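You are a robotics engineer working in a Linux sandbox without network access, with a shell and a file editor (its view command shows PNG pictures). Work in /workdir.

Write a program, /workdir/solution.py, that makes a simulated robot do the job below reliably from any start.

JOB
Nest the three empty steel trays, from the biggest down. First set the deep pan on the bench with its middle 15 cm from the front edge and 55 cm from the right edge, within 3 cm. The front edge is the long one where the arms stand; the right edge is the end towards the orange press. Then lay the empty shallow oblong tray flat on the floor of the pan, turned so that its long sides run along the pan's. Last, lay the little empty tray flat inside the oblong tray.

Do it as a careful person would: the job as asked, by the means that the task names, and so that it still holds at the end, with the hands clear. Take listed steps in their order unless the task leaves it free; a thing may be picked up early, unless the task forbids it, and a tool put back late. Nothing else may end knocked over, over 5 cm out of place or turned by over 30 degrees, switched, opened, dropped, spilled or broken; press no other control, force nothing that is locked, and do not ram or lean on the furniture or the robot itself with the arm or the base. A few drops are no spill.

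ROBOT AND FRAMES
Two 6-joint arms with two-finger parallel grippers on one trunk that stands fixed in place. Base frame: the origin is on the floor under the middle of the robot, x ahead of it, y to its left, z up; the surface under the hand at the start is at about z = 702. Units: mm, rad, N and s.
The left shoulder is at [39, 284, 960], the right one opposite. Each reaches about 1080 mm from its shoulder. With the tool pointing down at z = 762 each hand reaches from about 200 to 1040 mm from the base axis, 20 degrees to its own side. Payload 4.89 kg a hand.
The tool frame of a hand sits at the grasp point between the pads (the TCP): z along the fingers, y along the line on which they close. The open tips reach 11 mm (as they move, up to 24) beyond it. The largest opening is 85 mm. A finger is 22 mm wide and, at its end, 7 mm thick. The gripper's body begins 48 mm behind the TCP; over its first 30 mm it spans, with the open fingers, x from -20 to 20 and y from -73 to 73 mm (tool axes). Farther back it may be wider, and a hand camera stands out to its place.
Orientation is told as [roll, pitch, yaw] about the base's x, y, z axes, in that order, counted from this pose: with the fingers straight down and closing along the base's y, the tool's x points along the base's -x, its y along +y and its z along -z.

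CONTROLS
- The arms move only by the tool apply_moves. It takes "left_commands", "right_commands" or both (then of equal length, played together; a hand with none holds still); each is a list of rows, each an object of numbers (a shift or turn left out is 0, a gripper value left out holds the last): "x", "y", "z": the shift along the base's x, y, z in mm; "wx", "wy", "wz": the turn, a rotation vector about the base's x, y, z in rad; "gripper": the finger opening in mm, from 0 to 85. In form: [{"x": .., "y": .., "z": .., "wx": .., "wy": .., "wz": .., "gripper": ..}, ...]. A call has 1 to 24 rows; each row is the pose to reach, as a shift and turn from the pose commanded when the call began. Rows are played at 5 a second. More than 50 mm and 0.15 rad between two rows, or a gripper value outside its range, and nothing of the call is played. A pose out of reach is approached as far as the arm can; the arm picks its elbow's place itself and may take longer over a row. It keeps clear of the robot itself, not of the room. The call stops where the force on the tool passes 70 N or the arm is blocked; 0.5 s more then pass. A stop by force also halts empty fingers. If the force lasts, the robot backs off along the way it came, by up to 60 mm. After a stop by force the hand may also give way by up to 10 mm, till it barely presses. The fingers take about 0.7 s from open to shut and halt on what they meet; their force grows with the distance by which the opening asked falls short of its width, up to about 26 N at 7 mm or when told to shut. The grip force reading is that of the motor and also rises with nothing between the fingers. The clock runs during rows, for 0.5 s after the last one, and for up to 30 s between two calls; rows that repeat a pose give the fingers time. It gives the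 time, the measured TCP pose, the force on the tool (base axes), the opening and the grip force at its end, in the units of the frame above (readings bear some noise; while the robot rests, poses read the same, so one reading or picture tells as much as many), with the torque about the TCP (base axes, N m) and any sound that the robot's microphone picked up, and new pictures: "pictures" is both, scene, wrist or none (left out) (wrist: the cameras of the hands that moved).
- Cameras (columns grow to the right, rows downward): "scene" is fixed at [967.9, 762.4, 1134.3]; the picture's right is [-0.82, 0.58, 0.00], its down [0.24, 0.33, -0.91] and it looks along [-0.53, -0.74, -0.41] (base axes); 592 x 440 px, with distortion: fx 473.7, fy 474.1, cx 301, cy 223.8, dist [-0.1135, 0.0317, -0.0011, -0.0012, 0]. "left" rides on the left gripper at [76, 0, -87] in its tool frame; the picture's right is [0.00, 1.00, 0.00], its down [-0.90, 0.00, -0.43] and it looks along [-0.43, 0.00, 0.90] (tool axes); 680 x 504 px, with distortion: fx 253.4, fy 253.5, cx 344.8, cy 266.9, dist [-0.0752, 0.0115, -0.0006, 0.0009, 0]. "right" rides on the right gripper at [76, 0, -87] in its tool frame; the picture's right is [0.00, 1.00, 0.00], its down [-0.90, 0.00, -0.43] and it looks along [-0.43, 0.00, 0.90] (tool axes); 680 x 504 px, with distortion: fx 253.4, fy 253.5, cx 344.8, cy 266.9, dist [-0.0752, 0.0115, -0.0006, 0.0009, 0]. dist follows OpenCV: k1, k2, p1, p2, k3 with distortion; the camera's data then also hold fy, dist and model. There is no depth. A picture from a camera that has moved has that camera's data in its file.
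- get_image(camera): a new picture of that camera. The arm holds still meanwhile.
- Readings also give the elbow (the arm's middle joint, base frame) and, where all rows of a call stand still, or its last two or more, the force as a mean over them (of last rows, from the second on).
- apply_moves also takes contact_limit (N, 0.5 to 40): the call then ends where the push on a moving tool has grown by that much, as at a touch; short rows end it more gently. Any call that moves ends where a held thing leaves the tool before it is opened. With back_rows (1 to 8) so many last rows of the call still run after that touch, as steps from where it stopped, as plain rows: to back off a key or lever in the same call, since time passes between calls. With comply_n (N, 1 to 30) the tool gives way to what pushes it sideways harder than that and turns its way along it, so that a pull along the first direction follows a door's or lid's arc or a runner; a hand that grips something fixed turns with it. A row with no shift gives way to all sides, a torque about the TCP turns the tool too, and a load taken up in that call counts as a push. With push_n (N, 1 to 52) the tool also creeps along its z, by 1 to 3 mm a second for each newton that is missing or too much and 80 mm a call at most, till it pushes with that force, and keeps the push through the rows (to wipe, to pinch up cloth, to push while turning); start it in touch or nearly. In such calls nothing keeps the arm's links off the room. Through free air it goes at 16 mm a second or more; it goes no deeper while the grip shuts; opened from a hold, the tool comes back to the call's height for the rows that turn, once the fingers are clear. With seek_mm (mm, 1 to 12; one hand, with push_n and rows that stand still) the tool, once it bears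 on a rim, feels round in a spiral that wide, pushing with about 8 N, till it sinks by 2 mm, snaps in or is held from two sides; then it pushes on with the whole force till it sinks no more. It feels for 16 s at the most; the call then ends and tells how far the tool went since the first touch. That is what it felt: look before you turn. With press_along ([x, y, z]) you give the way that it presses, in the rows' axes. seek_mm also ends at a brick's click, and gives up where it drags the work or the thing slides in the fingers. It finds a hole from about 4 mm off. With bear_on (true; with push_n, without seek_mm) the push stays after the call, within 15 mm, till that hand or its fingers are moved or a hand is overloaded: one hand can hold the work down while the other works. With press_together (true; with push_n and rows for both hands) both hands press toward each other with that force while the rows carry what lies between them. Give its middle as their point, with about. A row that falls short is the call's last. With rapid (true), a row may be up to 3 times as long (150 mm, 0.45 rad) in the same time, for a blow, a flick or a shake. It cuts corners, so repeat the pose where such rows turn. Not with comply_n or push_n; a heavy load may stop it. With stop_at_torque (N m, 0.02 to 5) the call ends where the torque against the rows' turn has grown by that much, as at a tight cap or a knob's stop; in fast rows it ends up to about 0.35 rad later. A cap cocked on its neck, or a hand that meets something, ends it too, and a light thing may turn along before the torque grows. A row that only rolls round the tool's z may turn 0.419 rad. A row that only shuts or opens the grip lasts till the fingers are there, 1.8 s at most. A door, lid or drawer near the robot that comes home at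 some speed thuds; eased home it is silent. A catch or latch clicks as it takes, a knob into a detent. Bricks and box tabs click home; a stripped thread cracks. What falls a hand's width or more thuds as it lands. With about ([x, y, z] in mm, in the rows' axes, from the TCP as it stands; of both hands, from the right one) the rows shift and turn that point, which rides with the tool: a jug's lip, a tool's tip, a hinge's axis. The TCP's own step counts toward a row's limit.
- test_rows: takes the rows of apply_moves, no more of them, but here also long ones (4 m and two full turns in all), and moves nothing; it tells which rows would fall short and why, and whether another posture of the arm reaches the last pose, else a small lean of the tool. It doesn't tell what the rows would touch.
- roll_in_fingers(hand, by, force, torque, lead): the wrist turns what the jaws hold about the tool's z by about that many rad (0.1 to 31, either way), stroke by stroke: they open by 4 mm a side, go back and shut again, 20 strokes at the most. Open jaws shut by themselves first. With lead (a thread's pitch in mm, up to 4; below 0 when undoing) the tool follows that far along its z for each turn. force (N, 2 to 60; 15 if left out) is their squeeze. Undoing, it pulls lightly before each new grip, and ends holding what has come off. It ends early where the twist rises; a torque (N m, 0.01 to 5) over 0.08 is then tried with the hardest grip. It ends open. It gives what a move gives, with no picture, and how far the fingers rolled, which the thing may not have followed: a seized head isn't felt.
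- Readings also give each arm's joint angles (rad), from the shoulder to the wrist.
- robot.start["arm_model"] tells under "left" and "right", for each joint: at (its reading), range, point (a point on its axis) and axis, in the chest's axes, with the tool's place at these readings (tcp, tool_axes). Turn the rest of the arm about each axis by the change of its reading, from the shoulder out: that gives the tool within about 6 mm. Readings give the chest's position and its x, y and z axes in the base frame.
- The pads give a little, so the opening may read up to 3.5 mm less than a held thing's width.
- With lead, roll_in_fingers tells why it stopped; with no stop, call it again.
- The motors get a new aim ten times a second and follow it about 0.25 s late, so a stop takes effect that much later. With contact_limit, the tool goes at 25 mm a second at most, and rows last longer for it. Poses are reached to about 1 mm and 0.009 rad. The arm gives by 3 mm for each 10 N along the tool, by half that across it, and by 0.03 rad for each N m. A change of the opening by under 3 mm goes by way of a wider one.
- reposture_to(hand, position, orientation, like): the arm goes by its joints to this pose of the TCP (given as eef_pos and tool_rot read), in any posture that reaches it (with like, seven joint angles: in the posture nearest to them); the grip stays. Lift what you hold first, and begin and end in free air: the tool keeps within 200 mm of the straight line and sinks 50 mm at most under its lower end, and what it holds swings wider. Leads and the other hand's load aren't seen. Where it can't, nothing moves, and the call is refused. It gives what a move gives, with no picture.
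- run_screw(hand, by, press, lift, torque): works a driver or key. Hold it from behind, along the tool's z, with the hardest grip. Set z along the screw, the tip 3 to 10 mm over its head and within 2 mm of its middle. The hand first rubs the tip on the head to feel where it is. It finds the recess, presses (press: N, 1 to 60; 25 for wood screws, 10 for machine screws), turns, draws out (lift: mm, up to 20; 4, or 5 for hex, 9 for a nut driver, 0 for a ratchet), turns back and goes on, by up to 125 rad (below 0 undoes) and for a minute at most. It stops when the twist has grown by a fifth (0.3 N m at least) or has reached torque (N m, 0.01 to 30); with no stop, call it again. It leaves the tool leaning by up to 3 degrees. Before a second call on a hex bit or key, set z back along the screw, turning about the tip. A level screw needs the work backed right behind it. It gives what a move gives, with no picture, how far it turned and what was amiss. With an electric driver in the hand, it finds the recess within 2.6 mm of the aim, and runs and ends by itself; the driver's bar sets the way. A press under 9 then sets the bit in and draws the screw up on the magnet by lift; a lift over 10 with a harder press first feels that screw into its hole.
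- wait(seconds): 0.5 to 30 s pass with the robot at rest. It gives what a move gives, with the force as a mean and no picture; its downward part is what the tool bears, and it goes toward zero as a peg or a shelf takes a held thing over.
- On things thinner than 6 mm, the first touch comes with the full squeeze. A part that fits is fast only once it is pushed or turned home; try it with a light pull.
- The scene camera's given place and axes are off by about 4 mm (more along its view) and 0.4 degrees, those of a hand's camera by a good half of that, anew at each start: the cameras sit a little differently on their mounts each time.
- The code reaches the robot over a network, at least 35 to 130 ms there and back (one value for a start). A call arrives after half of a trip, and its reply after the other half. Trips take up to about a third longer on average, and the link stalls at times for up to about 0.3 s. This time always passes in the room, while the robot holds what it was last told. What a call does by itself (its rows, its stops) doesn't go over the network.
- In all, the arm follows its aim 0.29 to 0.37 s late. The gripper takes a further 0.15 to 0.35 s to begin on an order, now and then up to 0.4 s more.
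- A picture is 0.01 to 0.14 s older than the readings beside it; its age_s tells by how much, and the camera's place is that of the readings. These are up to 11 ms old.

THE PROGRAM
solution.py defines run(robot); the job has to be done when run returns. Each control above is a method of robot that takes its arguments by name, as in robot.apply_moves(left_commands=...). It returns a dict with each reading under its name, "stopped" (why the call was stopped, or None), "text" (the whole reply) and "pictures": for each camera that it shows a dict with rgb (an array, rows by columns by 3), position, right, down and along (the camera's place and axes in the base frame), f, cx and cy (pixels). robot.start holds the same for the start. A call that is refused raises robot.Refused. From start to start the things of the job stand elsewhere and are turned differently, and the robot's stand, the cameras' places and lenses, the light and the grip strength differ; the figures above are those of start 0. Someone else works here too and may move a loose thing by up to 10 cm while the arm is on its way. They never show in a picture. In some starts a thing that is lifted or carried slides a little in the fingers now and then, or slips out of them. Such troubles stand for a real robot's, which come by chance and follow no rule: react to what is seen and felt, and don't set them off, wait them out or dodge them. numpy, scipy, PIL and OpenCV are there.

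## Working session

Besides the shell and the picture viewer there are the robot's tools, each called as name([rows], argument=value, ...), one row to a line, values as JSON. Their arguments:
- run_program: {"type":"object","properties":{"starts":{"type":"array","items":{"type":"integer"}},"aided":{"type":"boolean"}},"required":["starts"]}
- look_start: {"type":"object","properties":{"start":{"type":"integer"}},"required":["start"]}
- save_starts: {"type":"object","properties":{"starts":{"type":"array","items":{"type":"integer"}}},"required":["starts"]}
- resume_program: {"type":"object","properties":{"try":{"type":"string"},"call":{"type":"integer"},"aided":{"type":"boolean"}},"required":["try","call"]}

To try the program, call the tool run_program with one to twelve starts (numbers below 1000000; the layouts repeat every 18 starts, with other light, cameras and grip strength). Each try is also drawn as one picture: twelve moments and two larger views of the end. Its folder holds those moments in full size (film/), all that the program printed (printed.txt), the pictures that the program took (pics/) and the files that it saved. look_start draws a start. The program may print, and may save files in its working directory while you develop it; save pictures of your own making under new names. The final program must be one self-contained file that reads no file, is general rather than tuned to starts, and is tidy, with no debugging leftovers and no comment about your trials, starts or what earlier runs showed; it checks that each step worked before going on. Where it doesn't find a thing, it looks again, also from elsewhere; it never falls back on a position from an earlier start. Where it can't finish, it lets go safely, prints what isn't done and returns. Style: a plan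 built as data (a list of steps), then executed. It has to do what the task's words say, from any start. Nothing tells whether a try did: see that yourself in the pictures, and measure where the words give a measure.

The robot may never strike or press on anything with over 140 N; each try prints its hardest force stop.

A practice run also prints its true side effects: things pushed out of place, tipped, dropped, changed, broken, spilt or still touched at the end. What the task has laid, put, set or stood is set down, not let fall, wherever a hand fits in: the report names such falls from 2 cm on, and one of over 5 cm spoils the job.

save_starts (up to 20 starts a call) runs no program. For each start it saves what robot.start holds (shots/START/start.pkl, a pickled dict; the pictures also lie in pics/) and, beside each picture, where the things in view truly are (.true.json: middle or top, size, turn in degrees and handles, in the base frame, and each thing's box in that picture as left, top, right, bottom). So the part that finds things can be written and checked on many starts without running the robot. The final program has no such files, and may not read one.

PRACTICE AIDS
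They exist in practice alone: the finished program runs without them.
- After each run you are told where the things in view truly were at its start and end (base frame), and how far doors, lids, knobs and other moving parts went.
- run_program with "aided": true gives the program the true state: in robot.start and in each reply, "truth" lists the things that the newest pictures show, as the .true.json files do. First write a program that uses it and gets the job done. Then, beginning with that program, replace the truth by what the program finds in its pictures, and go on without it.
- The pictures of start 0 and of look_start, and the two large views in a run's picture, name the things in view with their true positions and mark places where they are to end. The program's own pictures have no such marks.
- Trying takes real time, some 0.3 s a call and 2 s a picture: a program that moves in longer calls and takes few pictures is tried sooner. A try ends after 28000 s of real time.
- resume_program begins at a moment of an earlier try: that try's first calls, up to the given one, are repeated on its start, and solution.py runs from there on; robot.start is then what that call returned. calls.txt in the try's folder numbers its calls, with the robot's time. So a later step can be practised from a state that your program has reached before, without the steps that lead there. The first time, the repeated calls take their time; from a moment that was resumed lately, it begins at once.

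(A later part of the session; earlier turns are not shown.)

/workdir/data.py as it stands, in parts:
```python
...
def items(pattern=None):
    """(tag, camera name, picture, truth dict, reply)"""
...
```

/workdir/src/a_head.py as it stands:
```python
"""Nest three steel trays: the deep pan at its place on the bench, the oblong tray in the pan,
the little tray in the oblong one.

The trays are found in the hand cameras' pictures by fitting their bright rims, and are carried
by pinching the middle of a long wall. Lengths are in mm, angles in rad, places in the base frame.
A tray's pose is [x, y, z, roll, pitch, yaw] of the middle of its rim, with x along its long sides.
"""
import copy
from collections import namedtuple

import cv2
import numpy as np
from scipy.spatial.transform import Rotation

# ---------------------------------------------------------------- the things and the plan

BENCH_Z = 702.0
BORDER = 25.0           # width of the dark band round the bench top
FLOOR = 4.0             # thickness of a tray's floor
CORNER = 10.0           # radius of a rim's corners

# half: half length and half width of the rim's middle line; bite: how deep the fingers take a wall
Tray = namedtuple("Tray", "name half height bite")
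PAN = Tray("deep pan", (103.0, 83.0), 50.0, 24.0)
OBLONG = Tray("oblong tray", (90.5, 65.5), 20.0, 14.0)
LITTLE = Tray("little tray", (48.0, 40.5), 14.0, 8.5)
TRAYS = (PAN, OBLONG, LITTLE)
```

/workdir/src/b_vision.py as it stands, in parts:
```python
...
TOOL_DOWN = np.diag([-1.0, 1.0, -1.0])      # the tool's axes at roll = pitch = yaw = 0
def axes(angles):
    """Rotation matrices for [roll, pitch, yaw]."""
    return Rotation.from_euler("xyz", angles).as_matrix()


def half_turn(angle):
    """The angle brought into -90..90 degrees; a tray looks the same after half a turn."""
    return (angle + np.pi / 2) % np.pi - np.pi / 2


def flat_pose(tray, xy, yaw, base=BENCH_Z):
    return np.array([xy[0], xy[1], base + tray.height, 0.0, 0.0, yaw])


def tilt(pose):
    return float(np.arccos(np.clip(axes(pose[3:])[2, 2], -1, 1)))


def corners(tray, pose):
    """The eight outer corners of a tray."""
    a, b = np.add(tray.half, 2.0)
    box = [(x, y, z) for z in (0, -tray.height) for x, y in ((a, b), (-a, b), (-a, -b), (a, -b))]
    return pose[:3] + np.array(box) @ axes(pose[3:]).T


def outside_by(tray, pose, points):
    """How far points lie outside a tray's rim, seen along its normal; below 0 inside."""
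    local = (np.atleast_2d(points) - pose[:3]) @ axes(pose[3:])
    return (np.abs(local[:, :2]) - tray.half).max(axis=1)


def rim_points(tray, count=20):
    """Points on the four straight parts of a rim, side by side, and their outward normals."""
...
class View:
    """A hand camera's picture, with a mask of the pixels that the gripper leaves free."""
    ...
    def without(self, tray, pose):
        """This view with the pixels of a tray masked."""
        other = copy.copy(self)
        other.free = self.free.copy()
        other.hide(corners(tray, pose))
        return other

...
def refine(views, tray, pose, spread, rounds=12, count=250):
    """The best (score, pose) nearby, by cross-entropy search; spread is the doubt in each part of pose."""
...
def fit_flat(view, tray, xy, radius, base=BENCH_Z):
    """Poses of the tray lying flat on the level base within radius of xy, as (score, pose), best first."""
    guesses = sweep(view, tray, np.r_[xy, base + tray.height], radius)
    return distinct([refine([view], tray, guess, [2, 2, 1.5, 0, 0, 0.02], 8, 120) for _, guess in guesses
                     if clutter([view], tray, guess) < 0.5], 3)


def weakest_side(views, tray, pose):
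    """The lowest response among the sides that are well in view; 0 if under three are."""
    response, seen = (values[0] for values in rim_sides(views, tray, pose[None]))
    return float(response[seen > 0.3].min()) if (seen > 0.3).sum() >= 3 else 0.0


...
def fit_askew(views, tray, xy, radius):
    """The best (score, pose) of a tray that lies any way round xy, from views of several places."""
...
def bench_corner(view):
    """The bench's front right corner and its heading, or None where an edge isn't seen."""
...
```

```bash
cd /workdir; python3 - <<'E'
s=open('src/a_head.py').read()
s+='''# into: the tray that takes it, or None for the bench; hand: the one that does it where it reaches
Step = namedtuple("Step", "tray into hand words")
PLAN = (
    Step(PAN, None, "left", "set the deep pan at its place on the bench"),
    Step(OBLONG, PAN, "left", "lay the oblong tray flat in the pan"),
    Step(LITTLE, OBLONG, "right", "lay the little tray flat in the oblong tray"),
)
PAN_PLACE = (150.0, 550.0)      # from the bench's front edge and from its right edge
PAN_SLACK = 17.0                # of the 30 mm allowed, the rest is left for errors of sight
ROUNDS = 14                     # most steps begun, repeated ones included

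# Where the hands look over the bench from, in turn; each hand rests at its first place.
OUTLOOKS = (
    ("right", (645, -430, 1020)), ("left", (645, 330, 1020)),
    ("left", (620, 50, 980)), ("right", (620, -250, 960)), ("left", (620, 560, 960)),
    ("right", (560, -520, 960)), ("left", (540, 300, 960)),
    ("left", (780, 150, 1000)), ("right", (760, -420, 1000)), ("left", (760, 500, 1000)),
)
SIDE = {"left": 1, "right": -1}
HOVER_Z = BENCH_Z + 185.0       # height of the TCP for a close look
TIP = 24.0                      # the nearly shut finger tips lie this far beyond the TCP
LOW, HIGH = 33.0, 70.0          # a carried tray's height over the bench: away from the pan, and over it
FINGER_ROOM = 7.0               # a tray is laid this far off centre, away from the fingers

'''
open('src/a_head.py','w').write(s)
E
cat > src/c_arm.py <<'E'
# ---------------------------------------------------------------- moving

class Setback(Exception):
    """A part of a step did not work; the step is taken up again after a new look."""


class Arm:
    """One arm with its gripper and camera."""

    def __init__(self, robot, name):
        self.robot, self.name = robot, name
        self.read(robot.start)

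    def read(self, reply):
        self.pos = np.array(reply[self.name + "_eef_pos"], float)
        self.axes = axes(reply[self.name + "_tool_rot"]) @ TOOL_DOWN
        self.opening = reply[self.name + "_grip_width"]

    @property
    def yaw(self):
        return float(np.arctan2(-self.axes[1, 0], -self.axes[0, 0]))

    @property
    def holds(self):
        """Whether the fingers, told to shut, stand as wide as a tray's wall."""
        return 1.2 < self.opening < 9.0

    def row(self, pos, turn):
        swing = Rotation.from_matrix(turn @ self.axes.T).as_rotvec()
        return dict(zip(("x", "y", "z", "wx", "wy", "wz"), np.r_[pos - self.pos, swing].tolist()))

    def play(self, rows, **options):
        reply = self.robot.apply_moves(**{self.name + "_commands": rows}, **options)
        self.read(reply)
        return reply["stopped"]

    def move(self, point, turn=None, about=(0.0, 0.0, 0.0), step=40.0, opening=None, touch=None):
        """Bring the point about of the tool straight to point and the tool to the axes turn.

        With touch (N) the move ends at a contact; the result tells whether it met none.
        """
        first_axes = self.axes
        start = self.pos + first_axes @ about
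        swing = np.zeros(3) if turn is None else Rotation.from_matrix(turn @ first_axes.T).as_rotvec()
        angle = np.linalg.norm(swing)
        length = np.linalg.norm(point - start) + angle * np.linalg.norm(about)
        count = max(1, int(np.ceil(max(length / step, angle / 0.13))))
        for first in range(0, count, 24):
            rows = []
            for share in np.arange(first + 1, min(first + 24, count) + 1) / count:
                now = Rotation.from_rotvec(swing * share).as_matrix() @ first_axes
                rows.append(self.row(start + (point - start) * share - now @ about, now))
                if opening is not None:
                    rows[-1]["gripper"] = opening
            stopped = self.play(rows, **({"contact_limit": touch} if touch else {}))
            if stopped and touch:
                return False
            if stopped:
                raise Setback(f"the {self.name} arm {stopped}")
            if np.linalg.norm(self.pos + self.axes @ about - start - (point - start) * share) > 9:
                raise Setback(f"the {self.name} arm fell short of its aim")
        return True

    def shift(self, by, **options):
        return self.move(self.pos + by, **options)

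    def settle(self, pos, turn):
        """Take up what a move has left of the way to this pose."""
        for _ in range(2):
            if np.linalg.norm(self.pos - pos) > 1.2:
                self.move(pos, turn)

    def set_opening(self, opening):
        self.play([{"gripper": opening}])

    def reaches(self, pos, turn):
        reply = self.robot.test_rows(**{self.name + "_commands": [self.row(pos, turn)]})
        return "short" not in reply["text"]

    def go_over(self, pos):
        """Go to a place high over the bench with the hand empty, open and pointing down."""
        if self.pos[2] < HOVER_Z - 60:
            self.move(np.r_[self.pos[:2], HOVER_Z - 40])
        if np.linalg.norm(self.pos - pos) > 4 or self.opening < 80 or not np.allclose(self.axes, TOOL_DOWN, atol=0.03):
            self.move(np.array(pos, float), TOOL_DOWN, opening=85)

    def look(self):
        picture = self.robot.get_image(camera=self.name)["pictures"][self.name]
        return View(picture, self.pos, self.axes, self.opening)


# ---------------------------------------------------------------- choosing a grip

Grip = namedtuple("Grip", "axis sign flip offset opening")      # which wall, which way round, where along it


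def grip_pose(tray, pose, grip):
    """The TCP's place and the tool's axes for a grip on a tray."""
    frame = axes(pose[3:])
    outward, along, up = grip.sign * frame[:, grip.axis], frame[:, 1 - grip.axis], frame[:, 2]
    pos = pose[:3] + outward * tray.half[grip.axis] + along * grip.offset + up * (TIP - tray.bite)
    closing = grip.flip * outward
    return pos, np.column_stack([np.cross(closing, -up), closing, -up])


def gripper_points(opening):
    """Points all over the fingers, the gripper's body and the camera, in the tool frame."""
    inner = opening / 2
    boxes = [((-11, 11), (inner + 1, inner + 11), (TIP - 38, TIP), 4),
             ((-14, 14), (inner + 1, inner + 30), (TIP - 52, TIP - 40), 6),
             ((-20, 20), (0, 60), (-78, -34), 10), ((40, 100), (0, 22), (-110, -70), 12)]
    half = np.vstack([np.stack(np.meshgrid(*(np.linspace(a, b, int((b - a) / gap) + 2) for a, b in spans)),
                               -1).reshape(-1, 3) for *spans, gap in boxes])
    return np.vstack([half, half * [1, -1, 1]])


def room_round(points, others):
    """The least distance from the points to the bench and the walls of the other trays."""
    room = points[:, 2].min() - BENCH_Z + 6
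    for tray, pose in others.items():
        beside = np.abs(outside_by(tray, pose, points)) - 2
        above = (points - pose[:3]) @ axes(pose[3:])[:, 2]
        room = min(room, np.maximum(beside, above).min())
    return room


def rank_grips(tray, pose, hand, others, clear_x, failed):
    """The grips on a tray that leave the gripper room, the handiest first.

    Loose parts may lie beyond clear_x; failed lists places where a grip has not worked.
    """
    ranked = []
    walls = (0, 1) if tray is LITTLE else (1,)
    for axis, sign, flip, share, opening in itertools.product(walls, (1, -1), (1, -1), (0, -0.4, 0.4), (24, 13)):
        grip = Grip(axis, sign, flip, share * tray.half[1 - axis], opening)
        pos, turn = grip_pose(tray, pose, grip)
        yaw = abs(np.arctan2(-turn[1, 0], -turn[0, 0]))
        points = pos + gripper_points(opening) @ turn.T
        room = min(room_round(points - back * turn[:, 2], others) for back in (0, 15, 35))
        if room > -2 and yaw < 2.4:
            cost = (3.0 * max(8 - room, 0) + 5 * yaw + 6 * (flip != SIDE[hand]) + 25 * abs(share)
                    + 8 * (axis == 0) + 5 * (opening < 24) + 12 * (pos[0] > clear_x)
                    + 0.2 * (pose[2] - pos[2]) + sum(15 for p in failed if np.linalg.norm(p - pos) < 15))
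            ranked.append((cost, grip))
    return [grip for _, grip in sorted(ranked)]


E
cat > src/d_job.py <<'E'
# ---------------------------------------------------------------- the job

class Job:
    """What is known of the bench and the trays, and the ways to find, lift and lay a tray."""

    def __init__(self, robot):
        self.arms = {name: Arm(robot, name) for name in SIDE}
        self.poses = {}         # where each tray was last seen
        self.failed = []        # places where a grip has not worked
        self.corner = self.heading = None
        self.carried = None     # (arm, tray) while the fingers are shut on a tray
        self.in_hand = None     # that tray's middle and axes in the tool frame
        self.regrips = 0

    # ---- the bench

    def find_bench(self):
        for name, place in OUTLOOKS:
            if name == "right":
                found = bench_corner(self.look_from(name, place))
                if found:
                    self.corner, self.heading = found
                    return
        raise Setback("the bench's front and right edges were not found")

    def on_bench(self, from_front, from_right):
        return (self.corner + axes([0, 0, self.heading]) @ [from_front, from_right, 0])[:2]

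    def from_edges(self, xy):
        return (xy - self.corner[:2]) @ axes([0, 0, self.heading])[:2, :2]

    def free_spot(self, tray, near):
        """A place near this one, on the bench's clear front strip, away from the trays and the pan's place."""
        taken = [(other, pose[:2]) for other, pose in self.poses.items() if other is not tray]
        if tray is not PAN:
            taken.append((PAN, self.on_bench(*PAN_PLACE)))
        spots = [self.on_bench(PAN_PLACE[0], y) for y in range(160, 1250, 20)]
        spots = [spot for spot in spots if all(
            np.linalg.norm(spot - xy) > np.hypot(*tray.half) + np.hypot(*other.half) + 10 for other, xy in taken)]
        return min(spots, key=lambda spot: np.linalg.norm(spot - near), default=near)

    # ---- finding the trays

    def rest(self, name):
        self.arms[name].go_over(next(place for hand, place in OUTLOOKS if hand == name))

    def look_from(self, name, place):
        self.rest("left" if name == "right" else "right")
        self.arms[name].go_over(place)
        return self.arms[name].look()

    def hand_for(self, tray, xy):
        hand = next(step.hand for step in PLAN if step.tray is tray)
        if xy[1] < -205:
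            return "right"
        return "left" if xy[1] > 110 else hand

    def look_at(self, hand, xy):
        return self.look_from(hand, (xy[0] + 35, xy[1], HOVER_Z))

    def locate(self, tray, xy):
        """Look closely for a tray on or over the bench round xy; gives the hand that saw it, and its view."""
        hand = self.hand_for(tray, xy)
        for _ in range(3):
            view = self.look_at(hand, xy)
            fits = fit_flat(view, tray, xy, 130)
            if not fits or fits[0][0] < 0.55:
                break
            pose = fits[0][1]
            if np.linalg.norm(pose[:2] - xy) > 25:
                xy, hand = pose[:2], self.hand_for(tray, pose[:2])
            elif self.stands_alone(tray, pose) and weakest_side([view], tray, pose) > 0.3:
                self.poses[tray] = pose
                return hand, view
            else:
                break
        views = [view] + [self.look_from(hand, (xy[0] + dx, xy[1] + dy, HOVER_Z + 10))
                          for dx, dy in ((70, 75), (10, -75))]
        score, pose = fit_askew(views, tray, xy, 210)
        if score < 0.65 or weakest_side(views, tray, pose) < 0.25:
            return None
        if tilt(pose) < 0.08 and abs(pose[2] - tray.height - BENCH_Z) < 6:
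            pose = refine(views, tray, flat_pose(tray, pose, pose[5]), [2, 2, 1.5, 0, 0, 0.02])[1]
        self.poses[tray] = pose
        return hand, view

    def stands_alone(self, tray, pose):
        """Whether a tray at this pose would be clear of the pan, so that it can lie flat on the bench."""
        if tray is PAN or PAN not in self.poses:
            return True
        return outside_by(PAN, self.poses[PAN], pose[:3] + rim_points(tray)[0] @ axes(pose[3:]).T).min() > 0

    def find(self, tray):
        """Find a tray where it was last seen, else all over the bench; gives the hand and its view."""
        tried = []
        for xy in itertools.chain([self.poses[tray][:2]] if tray in self.poses else [], self.sightings(tray)):
            if all(np.linalg.norm(xy - before) > 40 for before in tried):
                tried.append(xy)
                found = self.locate(tray, xy)
                if found:
                    return found
        raise Setback(f"the {tray.name} was not found")

    def sightings(self, tray):
        """Places on the bench where the tray seems to be, from one outlook after another."""
        own = next(step.hand for step in PLAN if step.tray is tray)
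        for name, place in sorted(OUTLOOKS[:2], key=lambda outlook: outlook[0] != own) + list(OUTLOOKS[2:]):
            view = self.look_from(name, place)
            for score, pose in fit_flat(view, tray, view.pos[:2] + [100, 0], view.pos[2] - BENCH_Z)[:2]:
                from_front, from_right = self.from_edges(pose[:2])
                if score > 0.45 and 0 < from_front < 400 and from_right > 0:
                    yield pose[:2]

    def note_others(self):
        """Note roughly where the smaller trays lie, so that nothing is set down on them."""
        for name, place in OUTLOOKS[:2]:
            view = self.look_from(name, place)
            for step in PLAN:
                if step.hand == name:
                    fits = fit_flat(view, step.tray, view.pos[:2] + [100, 0], view.pos[2] - BENCH_Z)
                    fits = [pose for score, pose in fits if score > 0.45 and 0 < self.from_edges(pose[:2])[0] < 400]
                    if fits:
                        self.poses[step.tray] = fits[0]

    # ---- checking

    def first_open_step(self):
        """Look at the pan and what lies in it; gives the first step of the plan that does not hold."""
        _, view = self.find(PAN)
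        base, open_steps = BENCH_Z, []
        for step in PLAN:
            if step.into is None:
                pose = self.poses[step.tray]
                done = tilt(pose) < 0.08 and np.linalg.norm(pose[:2] - self.on_bench(*PAN_PLACE)) < PAN_SLACK
            else:
                done = self.lies_in(view, step, base)
            if not done:
                open_steps.append(step)
                if step.into is not None:
                    break
            base += FLOOR
        return open_steps[0] if open_steps else None

    def lies_in(self, view, step, base):
        """Whether the step's tray is seen lying flat within the walls of the one that takes it."""
        outer = self.poses[step.into]
        for score, pose in fit_flat(view, step.tray, outer[:2], 55, base)[:1]:
            rim = pose[:3] + rim_points(step.tray)[0] @ axes(pose[3:]).T
            if (score > 0.7 and weakest_side([view], step.tray, pose) > 0.35
                    and outside_by(step.into, outer, rim).max() < -1.0):
                self.poses[step.tray] = pose
                return True
        return False

    # ---- lifting

    def pick_up(self, tray, hand):
        """Pinch a wall of the tray, which has just been seen, and check that the fingers hold it."""
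        arm, pose = self.arms[hand], self.poses[tray]
        flat = tilt(pose) < 1e-6
        if flat:
            pose = flat_pose(tray, pose, pose[5])
        others = {other: place for other, place in self.poses.items() if other is not tray}
        grips = rank_grips(tray, pose, hand, others, self.on_bench(255, 700)[0], self.failed)
        grip = next((grip for grip in grips[:10] if arm.reaches(*grip_pose(tray, pose, grip))), None)
        if grip is None:
            raise Setback(f"there is no room to grip the {tray.name}")

        pos, turn = grip_pose(tray, pose, grip)
        back = -turn[:, 2] * (tray.bite + 18)
        if not self.stands_alone(tray, flat_pose(tray, pos, 0)) or not flat:
            arm.move(pos - turn[:, 2] * (HOVER_Z - 30 - pos[2]), turn, opening=grip.opening)
        arm.move(pos + back, turn, opening=grip.opening)
        pose = self.confirm(arm.look(), tray, pose, flat)
        pos, turn = grip_pose(tray, pose, grip)
        arm.settle(pos + back, turn)

        self.failed.append(pos)
        if not arm.move(pos, turn, step=8, touch=5) and (pos - arm.pos) @ turn[:, 2] > 0.45 * tray.bite:
            arm.shift(back)
            raise Setback(f"the fingers met something on their way to the {tray.name}")
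        if (pos - arm.pos) @ turn[:, 2] > 1.2:
            arm.move(pos, turn, step=3, touch=3)
        arm.set_opening(0)
        if not arm.holds:
            arm.set_opening(grip.opening)
            arm.shift(back)
            raise Setback(f"the fingers shut beside the {tray.name}")
        self.failed.pop()
        self.carried = arm, tray
        self.in_hand = turn.T @ (pose[:3] - pos), turn.T @ axes(pose[3:])

    def confirm(self, view, tray, pose, flat):
        """The tray's pose as seen from just over it, if it is still where it was."""
        if flat:
            score, near = refine([view], tray, pose, [4, 4, 1.5, 0, 0, 0.03])
            near = flat_pose(tray, near, near[5])
            rivals = fit_flat(view, tray, pose[:2], 125)
        else:
            score, near = refine([view], tray, pose, [3, 3, 2, 0.02, 0.02, 0.02])
            rivals = []
        if rivals and rivals[0][0] > score + 0.05 and np.linalg.norm(rivals[0][1][:2] - near[:2]) > 6:
            self.poses[tray] = rivals[0][1]
            raise Setback(f"the {tray.name} has been moved")
        if score < 0.5:
            raise Setback(f"the {tray.name} is not where it was")
        return near

    # ---- carrying and laying

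    def held_pose(self):
        arm, _ = self.carried
        middle, frame = self.in_hand
        return np.r_[arm.pos + arm.axes @ middle, Rotation.from_matrix(arm.axes @ frame).as_euler("xyz")]

    def held_height(self):
        """How high the carried tray's lowest corner is over the bench."""
        return corners(self.carried[1], self.held_pose())[:, 2].min() - BENCH_Z

    def check_hold(self):
        arm, tray = self.carried
        self.poses[tray] = flat_pose(tray, self.held_pose(), self.held_pose()[5])
        if not arm.holds:
            self.carried = None
            raise Setback(f"the {tray.name} slipped out of the fingers")

    def look_at_held(self):
        """See how the tray sits in the fingers now; gives the view."""
        arm, tray = self.carried
        view, pose = arm.look(), self.held_pose()
        if tray is not PAN:
            pinch = arm.pos + arm.axes[:, 2] * (TIP - 5)
            hinge = np.cross(pose[:3] - pinch, [0, 0, -1])
            guesses = []
            for sag in (0.0, 0.1, 0.22):
                droop = Rotation.from_rotvec(hinge / np.linalg.norm(hinge) * sag)
                guesses.append(np.r_[pinch + droop.apply(pose[:3] - pinch),
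                                     (droop * Rotation.from_euler("xyz", pose[3:])).as_euler("xyz")])
            score, pose = max((refine([view], tray, guess, [3, 3, 3, 0.04, 0.05, 0.015], 14) for guess in guesses),
                              key=lambda fit: fit[0])
            if score < 0.5:
                raise Setback(f"the {tray.name} is not seen in the fingers as it was gripped")
            self.in_hand = arm.axes.T @ (pose[:3] - arm.pos), arm.axes.T @ axes(pose[3:])
        return view.without(tray, pose)

    def bite(self):
        """How deep the fingers still have the carried tray's wall."""
        middle, frame = self.in_hand
        return float((middle - [0, 0, TIP]) @ frame[:, 2])

    def carry(self, xy=None, height=None, yaw=None, step=30.0):
        """Bring the carried tray's middle to xy and its lowest corner to height, with the tool upright at yaw."""
        arm, _ = self.carried
        middle = self.held_pose()[:3]
        rise = 0.0 if height is None else height - self.held_height()
        try:
            arm.move(np.r_[middle[:2] if xy is None else xy, middle[2] + rise],
                     None if yaw is None else axes([0, 0, yaw]) @ TOOL_DOWN, self.in_hand[0], step)
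        finally:
            self.check_hold()

    def square_to(self, heading):
        """The tool's yaw that sets the carried tray's sides along this heading."""
        arm, _ = self.carried
        return half_turn(heading) - half_turn(2 * (self.held_pose()[5] - arm.yaw)) / 2

    def by_the_pan(self):
        _, tray = self.carried
        return tray is not PAN and (outside_by(PAN, self.poses[PAN], self.held_pose()[:3])[0]
                                    < np.hypot(*tray.half) + 20)

    def lift(self):
        """Lift the gripped tray clear, level it and take it over the bench's clear front strip."""
        arm, _ = self.carried
        if self.by_the_pan() or tilt(self.held_pose()) > 0.1:
            self.carry(height=HIGH, step=12)
            self.carry(yaw=arm.yaw)
        else:
            self.carry(height=LOW, step=12)
            from_front, from_right = self.from_edges(self.held_pose()[:2])
            if from_front > PAN_PLACE[0] + 15:
                self.carry(self.on_bench(PAN_PLACE[0], from_right))

    def set_down(self, base):
        """Lower the carried tray till the level base bears it, let go and draw the fingers out."""
        arm, tray = self.carried
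        seated = base + tray.height + TIP - tray.bite
        line, turn = arm.pos[:2], arm.axes
        clear = arm.pos[2] - (self.held_height() + BENCH_Z - base) + 22
        for z, step in ((min(max(clear, seated + 15), arm.pos[2]), 5), (seated - 1, 3), (seated - 1, 2)):
            if arm.pos[2] > z + 2:
                arm.move(np.r_[line, z], turn, step=step, touch=5)
                self.check_hold()
        if arm.pos[2] > seated + tray.bite + 2:
            raise Setback(f"the {tray.name} met something on its way down")
        self.carried = None
        arm.set_opening(9)
        arm.move(np.r_[arm.pos[:2], BENCH_Z + PAN.height + TIP + 15], step=12)

    def set_on_bench(self, xy):
        self.carry(xy, yaw=self.square_to(self.heading))
        if np.linalg.norm(self.held_pose()[:2] - xy) > 3:
            self.carry(xy)
        self.set_down(BENCH_Z)

    def see_pan(self, view):
        """Check from a carrying hand that the pan still stands at its place."""
        score, pose = refine([view], PAN, flat_pose(PAN, self.poses[PAN], self.poses[PAN][5]), [5, 5, 1.5, 0, 0, 0.02])
        if score < 0.4:
            raise Setback("the deep pan is not where it was")
        self.poses[PAN] = pose

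    def lay_inside(self, step):
        """Take the carried tray over the pan, line it up with the tray that takes it and lay it in."""
        arm, tray = self.carried
        pan, outer = self.poses[PAN], self.poses[step.into]
        offset, turned = outer[:2] - pan[:2], outer[5] - pan[5]
        if not self.by_the_pan():
            away = np.sign(self.held_pose()[1] - pan[1]) * (np.hypot(*tray.half) + PAN.half[1] + 20)
            self.carry(pan[:2] + [0, away], yaw=self.square_to(pan[5]))
            self.look_at_held()
            if self.bite() < 0.45 * tray.bite and self.regrips < 2:
                self.regrips += 1
                raise Setback(f"the {tray.name} has slid in the fingers")
            self.carry(height=HIGH, step=15)
        for tries_left in range(4, -1, -1):
            pan = self.poses[PAN]
            yaw = self.square_to(pan[5] + turned)
            away = np.sign(self.in_hand[0][1]) * axes([0, 0, yaw])[:2, 1]
            aim = pan[:2] + offset + FINGER_ROOM * away
            off = max(np.linalg.norm(self.held_pose()[:2] - aim), 90 * abs(yaw - arm.yaw))
            if tries_left < 4 and off < (2.0 if tries_left else 5.0):
                self.set_down(BENCH_Z + FLOOR * TRAYS.index(tray))
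                return
            self.carry(aim, HIGH if self.held_height() < HIGH - 10 else None, yaw)
            self.see_pan(self.look_at_held())
        raise Setback(f"the {tray.name} could not be lined up")

    def put_aside(self):
        """Set the carried tray down on a free part of the bench."""
        _, tray = self.carried
        spot = self.free_spot(tray, self.held_pose()[:2])
        if self.by_the_pan():
            self.carry(height=HIGH, step=12)
        self.set_on_bench(spot)

    # ---- the steps

    def perform(self, step):
        goal = self.on_bench(*PAN_PLACE)
        if step.into is None:
            self.clear_place(goal)
        hand, _ = self.find(step.tray)
        self.pick_up(step.tray, hand)
        self.lift()
        if step.into is None:
            self.set_on_bench(goal)
        else:
            self.lay_inside(step)

    def clear_place(self, goal):
        """Move aside a smaller tray that lies on the bench where the pan is to stand."""
        place = flat_pose(PAN, goal, self.heading)
        for tray in (OBLONG, LITTLE):
            def in_the_way(margin):
                pose = self.poses.get(tray)
                return (pose is not None and self.stands_alone(tray, pose)
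                        and outside_by(PAN, place, corners(tray, pose)).min() < margin)

            if in_the_way(10):
                hand, _ = self.find(tray)
                if in_the_way(10):
                    self.pick_up(tray, hand)
                    self.lift()
                    self.put_aside()

    def recover(self):
        """After a setback: set down what is still held, or else let go of it as low as may be."""
        if self.carried:
            arm, _ = self.carried
            try:
                self.check_hold()
                self.put_aside()
            except Setback:
                if self.carried:
                    self.carried = None
                    arm.move(np.r_[arm.pos[:2], BENCH_Z + TIP], step=4, touch=6)
                    arm.set_opening(12)


def run(robot):
    job = Job(robot)
    step = PLAN[0]
    for rounds_left in range(ROUNDS, -1, -1):
        try:
            if job.corner is None:
                job.find_bench()
                job.note_others()
            step = job.first_open_step()
            if step is None or not rounds_left:
                break
            print("Step:", step.words)
            job.perform(step)
        except (Setback, robot.Refused) as setback:
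            print("Setback:", setback)
            job.recover()
    for name in SIDE:
        try:
            job.rest(name)
        except (Setback, robot.Refused) as setback:
            print("Setback:", setback)
    if step is None:
        print("Done: the three trays are nested at the pan's place.")
    else:
        print("Not done:", "; ".join(later.words for later in PLAN[PLAN.index(step):]))
E
sed -i 's/^import copy$/import copy\nimport itertools/' src/a_head.py
cat > src/z_dev.py <<'E'


# ================= DEV =================
import pickle, time, traceback, builtins, sys as _sys
_log=open('log.txt','w')
def L(*a): builtins.print(*a,file=_log,flush=True)
def print(*a): L('##',*a); builtins.print(*[str(x)[:90] for x in a])
np.set_printoptions(precision=1,suppress=True,linewidth=200)
def fp(p): return None if p is None else f"[{p[0]:.1f} {p[1]:.1f} {p[2]:.1f} r{np.degrees(p[3]):.1f} p{np.degrees(p[4]):.1f} y{np.degrees(half_turn(p[5])):.1f}]"
class Proxy:
    def __init__(s,r): s.r=r; s.start=r.start; s.Refused=r.Refused; s.last=dict(r.start); s.n=0; s.truth={}; s.hook=None; s.calls=0
    def __getattr__(s,name):
        def call(**kw):
            rep=getattr(s.r,name)(**kw); s.calls+=1
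            who=[]; f=_sys._getframe(1)
            while f and len(who)<4:
                if f.f_code.co_name not in('play','move','shift','look','call','w','<genexpr>','<listcomp>','run','_run','perform'): who.append(f.f_code.co_name)
                f=f.f_back
            if name=='test_rows': L('   test',rep['text'][:200].replace('\n',' ')); return rep
            s.last={**s.last,**rep}
            if name=='apply_moves':
                h='left' if 'left_commands' in kw else 'right'
                L(f"  {s.calls} t{rep['time_s']}",'<'.join(who[:2]),h[0],rep[h+'_eef_pos'],rep[h+'_tool_rot'],'Fz',rep[h+'_contact_force'][2],'w',rep[h+'_grip_width'],(rep['stopped'] or '')[:75],*[l for l in rep['text'].split('\n') if not l.startswith(('left','right','chest','time','stopped'))])
            if rep.get('pictures'):
                s.n+=1; pickle.dump(dict(s.last),open(f"r{s.n:03d}_{'-'.join(who[:3])}.pkl",'wb')); L(f'  pic {s.n}')
            for t in rep.get('truth',[]) or []:
                if 'centre' in t and t['name'] in('wash pan','bolt tray','seal tray'):
                    k=(t['centre'],t['yaw'],t['tilt'])
                    if s.truth.get(t['name'])!=k: L('      TRUE',t['name'],t['centre'],'y',round(np.degrees(half_turn(np.radians(t['yaw'])))),'tilt',t['tilt'],t['foot_top_z'])
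                    s.truth[t['name']]=k
            return rep
        return call
def _wrap(name,show):
    f=globals()[name]
    def w(*a,**k):
        t=time.time(); r=f(*a,**k); m=show(r,*a)
        if m and _sys._getframe(1).f_code.co_name not in('fit_flat','fit_askew'): L('    >',name,_sys._getframe(1).f_code.co_name,m,f'{time.time()-t:.1f}s')
        return r
    globals()[name]=w
_wrap('fit_flat',lambda r,v,t,*a: f"{t.name} "+' '.join(f'{s:.2f}{fp(p)}' for s,p in r[:2]))
_wrap('fit_askew',lambda r,v,t,*a: f"{t.name} {r[0]:.2f}{fp(r[1])}")
_wrap('refine',lambda r,v,t,*a: f"{t.name} {r[0]:.2f}{fp(r[1])}")
_wrap('weakest_side',lambda r,v,t,*a: f"{t.name} {r:.2f}")
_wrap('bench_corner',lambda r,*a: f"{r}")
_wrap('rank_grips',lambda r,*a: f"{len(r)} {r[:1]}")
_run=run
def run(robot):
    try: _run(Proxy(robot))
    except Exception: L(traceback.format_exc()); raise
E
cat > build.sh <<'E'
#!/bin/bash
cd /workdir; cat src/a_head.py src/b_vision.py src/c_arm.py src/d_job.py > solution.py
[ "$1" != final ] && cat src/z_dev.py $1 >> solution.py
python3 -c "import ast;ast.parse(open('solution.py').read())"
E
chmod +x build.sh; ./build.sh
```

```text
(no output)
```

run_program(starts=[5], aided=true)

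```text
start 5: the program ran to its end; ended at 304 s after 184 calls; force stops 0; side effects: none; picture: runs/006_start5/film.png
truly, at the start (base frame, mm): wash pan middle [516.0, 126.0, 727.0], turned -180.0 degrees; bare front strip top [570.0, 0.0, 702.0], turned -180.0 degrees; bolt tray middle [606.0, 356.0, 712.0], turned -2.0 degrees; wash pan top [516.0, 126.0, 705.0], turned -180.0 degrees; seal tray middle [494.0, -534.0, 709.0], turned -115.0 degrees; bolt tray top [606.0, 356.0, 705.0], turned -2.0 degrees; wire hook middle [760.0, -475.0, 704.0], turned -155.0 degrees; seventh valve guide middle [1008.0, -361.0, 839.0], slid to 0.0 (shut 0.0, open 1.0); sixth valve guide middle [1003.0, -314.0, 839.0], slid to 0.0 (shut 0.0, open 1.0); grey rag middle [1007.0, -443.0, 834.0]; fifth valve guide middle [998.0, -265.0, 839.0], slid to 0.0 (shut 0.0, open 1.0); fourth valve guide middle [993.0, -216.0, 839.0], slid to 0.0 (shut 0.0, open 1.0); mobile phone middle [778.0, -645.0, 706.0], turned -172.0 degrees; cam bearing cap middle [765.0, 175.0, 713.0], turned 180.0 degrees; cylinder head middle [1004.0, -235.0, 806.0], turned -174.0 degrees; cam bearing cap middle [767.0, 217.0, 713.0], turned 179.0 degrees
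truly, at the end (base frame, mm): wash pan middle [593.0, -173.0, 727.0], turned 180.0 degrees; bare front strip top [570.0, 0.0, 702.0], turned -180.0 degrees; bolt tray middle [594.0, -179.0, 716.0], turned 0.0 degrees; wash pan top [593.0, -173.0, 705.0], turned 180.0 degrees; seal tray middle [596.0, -173.0, 717.0], turned 180.0 degrees; bolt tray top [594.0, -179.0, 709.0], turned 0.0 degrees; cam bearing cap middle [765.0, 343.0, 713.0], turned -178.0 degrees; cam bearing cap middle [768.0, 301.0, 713.0], turned -179.0 degrees; cam bearing cap middle [763.0, 259.0, 713.0], turned 179.0 degrees; wire hook middle [760.0, -475.0, 704.0], turned -155.0 degrees; cam bearing cap middle [767.0, 217.0, 713.0], turned 179.0 degrees; cam bearing cap middle [765.0, 175.0, 713.0], turned 180.0 degrees; spring retainer middle [868.0, 340.0, 710.0], turned -180.0 degrees; spring retainer middle [868.0, 288.0, 710.0], turned -180.0 degrees; spring retainer middle [869.0, 389.0, 710.0], turned -180.0 degrees; spring retainer middle [870.0, 242.0, 710.0], turned -180.0 degrees
truly, parts that move: seventh valve guide slides from 0 (shut) to 1 (open) mm: 0 at the start, 0 to 0 on the way, 0 at the end; sixth valve guide slides from 0 (shut) to 1 (open) mm: 0 at the start, 0 to 0 on the way, 0 at the end; fifth valve guide slides from 0 (shut) to 1 (open) mm: 0 at the start, 0 to 0 on the way, 0 at the end; fourth valve guide slides from 0 (shut) to 1 (open) mm: 0 at the start, 0 to 0 on the way, 0 at the end; second valve guide slides from 0 (shut) to 1 (open) mm: 0 at the start, 0 to 0 on the way, 0 at the end; third valve guide slides from 0 (shut) to 1 (open) mm: 0 at the start, 0 to 0 on the way, 0 at the end
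Step: set the deep pan at its place on the bench
Step: lay the oblong tray flat in the pan
Step: lay the little tray flat in the oblong tray
Setback: the little tray slipped out of the fingers
Setback: the right arm stopped in row 1 (right hand): the held thing left the tool; the commanded p
Step: lay the little tray flat in the oblong tray
Setback: the little tray slipped out of the fingers
Setback: the right arm stopped in row 2 (right hand): the held thing left the tool; the commanded p
Step: lay the little tray flat in the oblong tray
Setback: the little tray has slid in the fingers
Step: lay the little tray flat in the oblong tray
Setback: the little tray has been moved
Step: lay the little tray flat in the oblong tray
Setback: the little tray has slid in the fingers
Step: lay the little tray flat in the oblong tray
Done: the three trays are nested at the pan's place.
```

```bash
cd /workdir; d=$(ls -d runs/*_start5|tail -1); grep -v "^  pic" $d/log.txt | cut -c1-170 | head -120
```

```text
  1 t1.8 go_over<rest l [644.5, 329.9, 1019.1] [-0.002, 0.002, 0.0] Fz 1.0 w 85.2 
      TRUE wash pan [516.0, 126.0, 727.0] y 0 tilt 0 [702.0, 752.0]
      TRUE bolt tray [606.0, 356.0, 712.0] y -2 tilt 0 [702.0, 722.0]
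      TRUE seal tray [494.0, -534.0, 709.0] y 65 tilt 0 [702.0, 716.0]
  2 t3.1 go_over<look_from r [642.9, -427.3, 1020.6] [0.002, -0.002, 0.0] Fz -0.4 w 85.0 
    > bench_corner find_bench (array([ 437.1, -722.1,  702. ]), np.float64(-0.004999999999999838)) 0.4s
    > fit_flat note_others little tray 1.07[494.9 -535.6 717.3 r0.0 p0.0 y64.7] 0.43[741.4 -661.4 715.6 r0.0 p0.0 y-83.0] 0.8s
    > fit_flat note_others deep pan 0.87[512.9 127.4 748.9 r0.0 p0.0 y-0.2] 0.69[597.7 315.0 750.2 r0.0 p0.0 y87.7] 1.7s
    > fit_flat note_others oblong tray 1.25[602.9 358.2 722.9 r0.0 p0.0 y-2.0] 0.81[602.6 348.9 721.3 r0.0 p0.0 y-2.3] 1.5s
  6 t10.0 go_over<look_from l [547.3, 128.2, 886.2] [0.002, 0.0, 0.0] Fz 0.5 w 85.2 
    > fit_flat locate deep pan 1.21[512.5 127.7 751.9 r0.0 p0.0 y-0.0] 0.90[486.3 127.9 751.1 r0.0 p0.0 y-0.1] 0.6s
    > weakest_side locate deep pan 1.02 0.0s
    > fit_flat lies_in oblong tray 0.82[510.9 133.0 727.7 r0.0 p0.0 y-0.7] 0.78[511.1 142.8 727.3 r0.0 p0.0 y-0.1] 0.5s
    > weakest_side lies_in oblong tray 0.16 0.0s
## Step: set the deep pan at its place on the bench
    > fit_flat locate deep pan 1.22[512.6 127.7 752.0 r0.0 p0.0 y0.0] 0.91[486.2 128.1 751.2 r0.0 p0.0 y-0.2] 0.7s
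    > weakest_side locate deep pan 1.06 0.0s
    > rank_grips pick_up 12 [Grip(axis=1, sign=1, flip=1, offset=0.0, opening=24)] 0.0s
   test every row is in reach
  10 t14.4 pick_up<<module> l [512.8, 208.3, 795.6] [-0.001, 0.003, 0.0] Fz 0.2 w 24.2 
    > refine confirm deep pan 1.00[513.0 127.6 750.9 r0.0 p0.0 y-0.4] 0.1s
    > fit_flat confirm deep pan 1.00[512.5 127.7 751.1 r0.0 p0.0 y-0.4] 0.90[524.0 127.5 750.7 r0.0 p0.0 y-0.4] 0.5s
  12 t16.1 settle<pick_up l [513.6, 211.8, 793.3] [0.002, -0.005, -0.007] Fz 0.8 w 24.2 
  13 t17.1 settle<pick_up l [514.0, 210.4, 793.7] [0.002, -0.004, -0.007] Fz -0.1 w 24.2 
  14 t19.6 pick_up<<module> l [514.1, 211.1, 750.7] [-0.002, 0.003, -0.007] Fz -0.3 w 24.2 
  15 t21.1 set_opening<pick_up l [514.2, 211.1, 750.7] [-0.004, 0.003, -0.004] Fz -0.1 w 2.7 
      TRUE wash pan [516.0, 127.0, 727.0] y 0 tilt 0 [702.0, 752.0]
  16 t22.9 carry<lift l [513.6, 212.2, 787.3] [0.0, 0.002, -0.007] Fz -5.8 w 3.3 
      TRUE wash pan [515.0, 129.0, 762.0] y 0 tilt 1 [736.0, 789.0]
  17 t25.9 carry<set_on_bench l [591.1, -90.4, 785.2] [-0.002, 0.002, -0.007] Fz -6.3 w 3.3 
      TRUE wash pan [593.0, -174.0, 760.0] y 0 tilt 1 [734.0, 787.0]
  18 t27.3 set_down<set_on_bench l [590.6, -90.8, 776.0] [-0.002, 0.002, -0.007] Fz -5.0 w 3.3 
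      TRUE wash pan [592.0, -174.0, 751.0] y 0 tilt 1 [724.0, 778.0]
  19 t29.9 set_down<set_on_bench l [591.7, -90.3, 752.1] [-0.007, 0.003, -0.007] Fz -5.3 w 3.3 
      TRUE wash pan [593.0, -174.0, 728.0] y 0 tilt 0 [702.0, 753.0]
  20 t31.5 set_opening<set_down l [591.7, -90.3, 752.1] [-0.007, 0.003, -0.007] Fz -0.2 w 10.2 
      TRUE wash pan [593.0, -174.0, 727.0] y 0 tilt 0 [702.0, 752.0]
  21 t33.1 set_down<set_on_bench l [591.6, -90.4, 791.0] [-0.007, 0.003, -0.007] Fz 0.3 w 10.2 
  22 t34.3 go_over<look_from l [591.8, -87.0, 846.8] [-0.007, 0.003, -0.007] Fz 0.1 w 10.2 
  23 t36.4 go_over<look_from l [624.2, -175.8, 887.3] [0.003, 0.004, 0.002] Fz -0.9 w 85.4 
    > fit_flat locate deep pan 1.21[590.0 -172.4 752.4 r0.0 p0.0 y-0.7] 1.05[562.0 -172.2 753.0 r0.0 p0.0 y-0.8] 0.7s
    > weakest_side locate deep pan 0.99 0.0s
    > fit_flat lies_in oblong tray 0.83[588.1 -167.2 727.6 r0.0 p0.0 y-1.3] 0.66[588.6 -145.1 727.2 r0.0 p0.0 y-0.7] 0.5s
    > weakest_side lies_in oblong tray 0.14 0.0s
## Step: lay the oblong tray flat in the pan
  25 t41.2 go_over<look_from l [640.2, 357.6, 888.6] [-0.004, -0.007, 0.0] Fz -0.3 w 85.4 
    > fit_flat locate oblong tray 1.36[603.2 357.8 722.9 r0.0 p0.0 y-2.1] 1.05[593.1 358.0 721.1 r0.0 p0.0 y-2.1] 0.7s
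    > weakest_side locate oblong tray 1.24 0.0s
    > rank_grips pick_up 12 [Grip(axis=1, sign=1, flip=1, offset=0.0, opening=24)] 0.0s
   test every row is in reach
  28 t44.4 pick_up<<module> l [604.3, 425.4, 763.0] [0.004, 0.002, -0.035] Fz 0.5 w 23.5 
    > refine confirm oblong tray 0.97[603.2 357.5 721.7 r0.0 p0.0 y-2.0] 0.1s
    > fit_flat confirm oblong tray 0.97[603.3 357.5 721.7 r0.0 p0.0 y-2.0] 0.79[610.4 357.1 721.5 r0.0 p0.0 y-2.3] 0.5s
  30 t46.1 settle<pick_up l [606.1, 423.1, 763.0] [0.004, 0.002, -0.035] Fz -0.1 w 23.5 
  31 t48.1 pick_up<<module> l [604.1, 421.3, 733.2] [0.004, 0.002, -0.035] Fz 0.3 w 23.5 
  32 t49.1 pick_up<<module> l [606.2, 422.9, 731.7] [-0.007, -0.005, -0.035] Fz 0.4 w 23.5 
  33 t50.7 set_opening<pick_up l [606.3, 422.9, 731.8] [-0.005, -0.007, -0.035] Fz -0.1 w 2.8 
      TRUE bolt tray [606.0, 357.0, 712.0] y -2 tilt 0 [702.0, 722.0]
  34 t52.0 carry<lift l [607.1, 423.0, 765.4] [-0.004, -0.004, -0.035] Fz -3.3 w 2.8 
      TRUE bolt tray [606.0, 357.0, 745.0] y -2 tilt 1 [734.0, 756.0]
  35 t55.0 carry<lay_inside l [588.7, 105.6, 766.2] [0.0, 0.002, -0.015] Fz -2.4 w 3.3 
      TRUE bolt tray [589.0, 40.0, 745.0] y -1 tilt 1 [734.0, 757.0]
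    > refine <genexpr> oblong tray 0.99[586.1 41.2 753.7 r0.2 p0.2 y-0.7] 0.1s
    > refine <genexpr> oblong tray 0.99[586.1 41.2 753.7 r0.2 p0.2 y-0.8] 0.1s
    > refine <genexpr> oblong tray 0.85[584.4 41.1 739.4 r5.9 p1.0 y-1.3] 0.1s
  37 t56.9 carry<lay_inside l [589.3, 107.0, 804.6] [0.0, 0.0, -0.015] Fz -3.1 w 3.3 
      TRUE bolt tray [590.0, 41.0, 784.0] y -1 tilt 1 [772.0, 796.0]
  38 t59.3 carry<lay_inside l [593.3, -117.5, 800.8] [0.0, 0.0, -0.015] Fz -3.9 w 3.3 
      TRUE bolt tray [594.0, -184.0, 780.0] y -1 tilt 1 [768.0, 792.0]
    > refine <genexpr> oblong tray 0.92[590.8 -182.1 787.8 r-0.4 p0.3 y-0.9] 0.1s
    > refine <genexpr> oblong tray 0.86[590.6 -188.1 785.9 r2.1 p0.5 y-1.5] 0.1s
    > refine <genexpr> oblong tray 0.85[588.9 -187.5 772.7 r8.3 p1.3 y-1.7] 0.1s
    > refine see_pan deep pan 0.57[590.1 -172.4 752.8 r0.0 p0.0 y-0.4] 0.1s
  40 t60.9 carry<lay_inside l [591.9, -113.9, 801.9] [-0.004, 0.004, -0.007] Fz -3.7 w 3.3 
      TRUE bolt tray [593.0, -180.0, 781.0] y 0 tilt 1 [769.0, 793.0]
    > refine <genexpr> oblong tray 0.92[590.5 -178.5 788.5 r-0.7 p0.5 y-0.7] 0.1s
    > refine <genexpr> oblong tray 0.86[590.1 -184.3 785.7 r0.9 p0.6 y-0.9] 0.1s
    > refine <genexpr> oblong tray 0.85[588.6 -183.3 774.5 r8.6 p1.3 y-1.0] 0.1s
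    > refine see_pan deep pan 0.54[589.6 -171.9 750.7 r0.0 p0.0 y-0.6] 0.1s
  42 t63.9 set_down<lay_inside l [591.3, -112.4, 764.3] [-0.004, 0.004, -0.007] Fz -3.6 w 3.3 
      TRUE bolt tray [593.0, -179.0, 744.0] y 0 tilt 1 [732.0, 756.0]
  43 t66.7 set_down<lay_inside l [592.9, -114.3, 736.3] [-0.007, -0.002, -0.005] Fz -1.8 w 2.8 
      TRUE bolt tray [594.0, -180.0, 717.0] y 0 tilt 0 [706.0, 727.0]
  44 t68.3 set_opening<set_down l [592.7, -114.5, 736.0] [-0.005, -0.002, -0.003] Fz 2.0 w 9.6 
      TRUE wash pan [593.0, -173.0, 727.0] y 0 tilt 0 [702.0, 752.0]
      TRUE bolt tray [594.0, -179.0, 716.0] y 0 tilt 0 [706.0, 726.0]
  45 t70.1 set_down<lay_inside l [593.8, -113.7, 790.0] [-0.005, 0.0, -0.005] Fz 0.2 w 9.9 
  46 t71.3 go_over<look_from l [593.4, -113.6, 846.8] [-0.004, 0.0, -0.005] Fz 0.0 w 9.9 
  47 t73.2 go_over<look_from l [623.5, -172.7, 885.7] [0.002, -0.002, -0.003] Fz -0.3 w 85.2 
    > fit_flat locate deep pan 1.03[562.0 -171.1 752.9 r0.0 p0.0 y-0.8] 1.01[592.5 -170.5 749.8 r0.0 p0.0 y-0.6] 0.7s
  49 t74.9 go_over<look_from l [597.7, -170.0, 888.0] [0.001, -0.002, 0.007] Fz -0.3 w 85.2 
    > fit_flat locate deep pan 0.99[589.4 -171.2 750.8 r0.0 p0.0 y-0.9] 0.96[557.9 -171.5 754.8 r0.0 p0.0 y-0.9] 0.5s
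  51 t76.5 go_over<look_from l [624.4, -169.9, 886.0] [-0.005, 0.004, -0.002] Fz -0.1 w 85.2 
    > fit_flat locate deep pan 1.04[562.2 -170.9 753.0 r0.0 p0.0 y-0.9] 1.02[592.6 -170.5 750.5 r0.0 p0.0 y-0.6] 0.8s
  53 t78.7 go_over<look_from l [631.7, -96.4, 898.2] [0.002, 0.0, -0.002] Fz 0.2 w 85.2 
  55 t80.7 go_over<look_from l [573.4, -246.9, 898.7] [0.005, 0.0, -0.002] Fz 0.4 w 85.2 
    > fit_askew locate deep pan 0.98[590.1 -170.1 749.5 r-0.3 p2.0 y-0.8] 5.5s
    > weakest_side locate deep pan 0.83 0.0s
    > refine locate deep pan 0.94[592.0 -170.0 750.2 r0.0 p0.0 y-0.7] 0.2s
    > fit_flat lies_in oblong tray 1.46[591.1 -177.2 724.4 r0.0 p0.0 y-0.6] 1.25[580.9 -177.1 725.1 r0.0 p0.0 y-0.8] 0.4s
    > weakest_side lies_in oblong tray 1.37 0.0s
    > fit_flat lies_in little tray 0.76[540.8 -194.7 722.5 r0.0 p0.0 y89.1] 0.76[541.6 -159.6 725.6 r0.0 p0.0 y89.4] 0.4s
    > weakest_side lies_in little tray 0.04 0.0s
## Step: lay the little tray flat in the oblong tray
  57 t91.2 go_over<rest l [642.1, 331.2, 1018.1] [-0.005, -0.002, 0.005] Fz -0.3 w 85.2 
  58 t93.2 go_over<look_from r [533.7, -536.5, 888.3] [0.002, -0.002, 0.0] Fz -0.9 w 85.0 
    > fit_flat locate little tray 1.42[494.1 -536.3 715.0 r0.0 p0.0 y64.7] 1.04[488.5 -533.6 715.6 r0.0 p0.0 y65.6] 0.6s
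    > weakest_side locate little tray 1.30 0.0s
    > rank_grips pick_up 36 [Grip(axis=1, sign=-1, flip=-1, offset=0.0, opening=24)] 0.1s
   test every row is in reach
  61 t96.7 pick_up<<module> r [529.3, -556.0, 756.1] [-0.005, 0.005, 1.129] Fz -0.4 w 24.3 
    > refine confirm little tray 0.99[495.3 -535.1 713.3 r0.0 p0.0 y65.1] 0.1s
    > fit_flat confirm little tray 0.99[495.3 -535.1 713.2 r0.0 p0.0 y65.0] 0.72[490.9 -544.5 713.2 r0.0 p0.0 y64.4] 0.5s
  63 t98.3 settle<pick_up r [530.8, -551.9, 757.7] [0.0, -0.002, 1.136] Fz -0.4 w 24.3 
  64 t99.3 settle<pick_up r [531.7, -551.8, 758.7] [0.0, -0.003, 1.134] Fz -0.1 w 24.3 
  65 t101.2 pick_up<<module> r [532.4, -550.9, 732.2] [-0.002, 0.003, 1.135] Fz -0.2 w 24.3 
  66 t102.6 set_opening<pick_up r [532.3, -550.8, 732.2] [-0.002, 0.003, 1.135] Fz -0.5 w 3.0 
      TRUE seal tray [495.0, -534.0, 709.0] y 65 tilt 0 [702.0, 716.0]
  67 t103.9 carry<lift r [533.6, -550.7, 765.0] [-0.004, 0.005, 1.135] Fz 0.0 w 0.0 
      TRUE seal tray [498.0, -535.0, 709.0] y 65 tilt 0 [702.0, 716.0]
```

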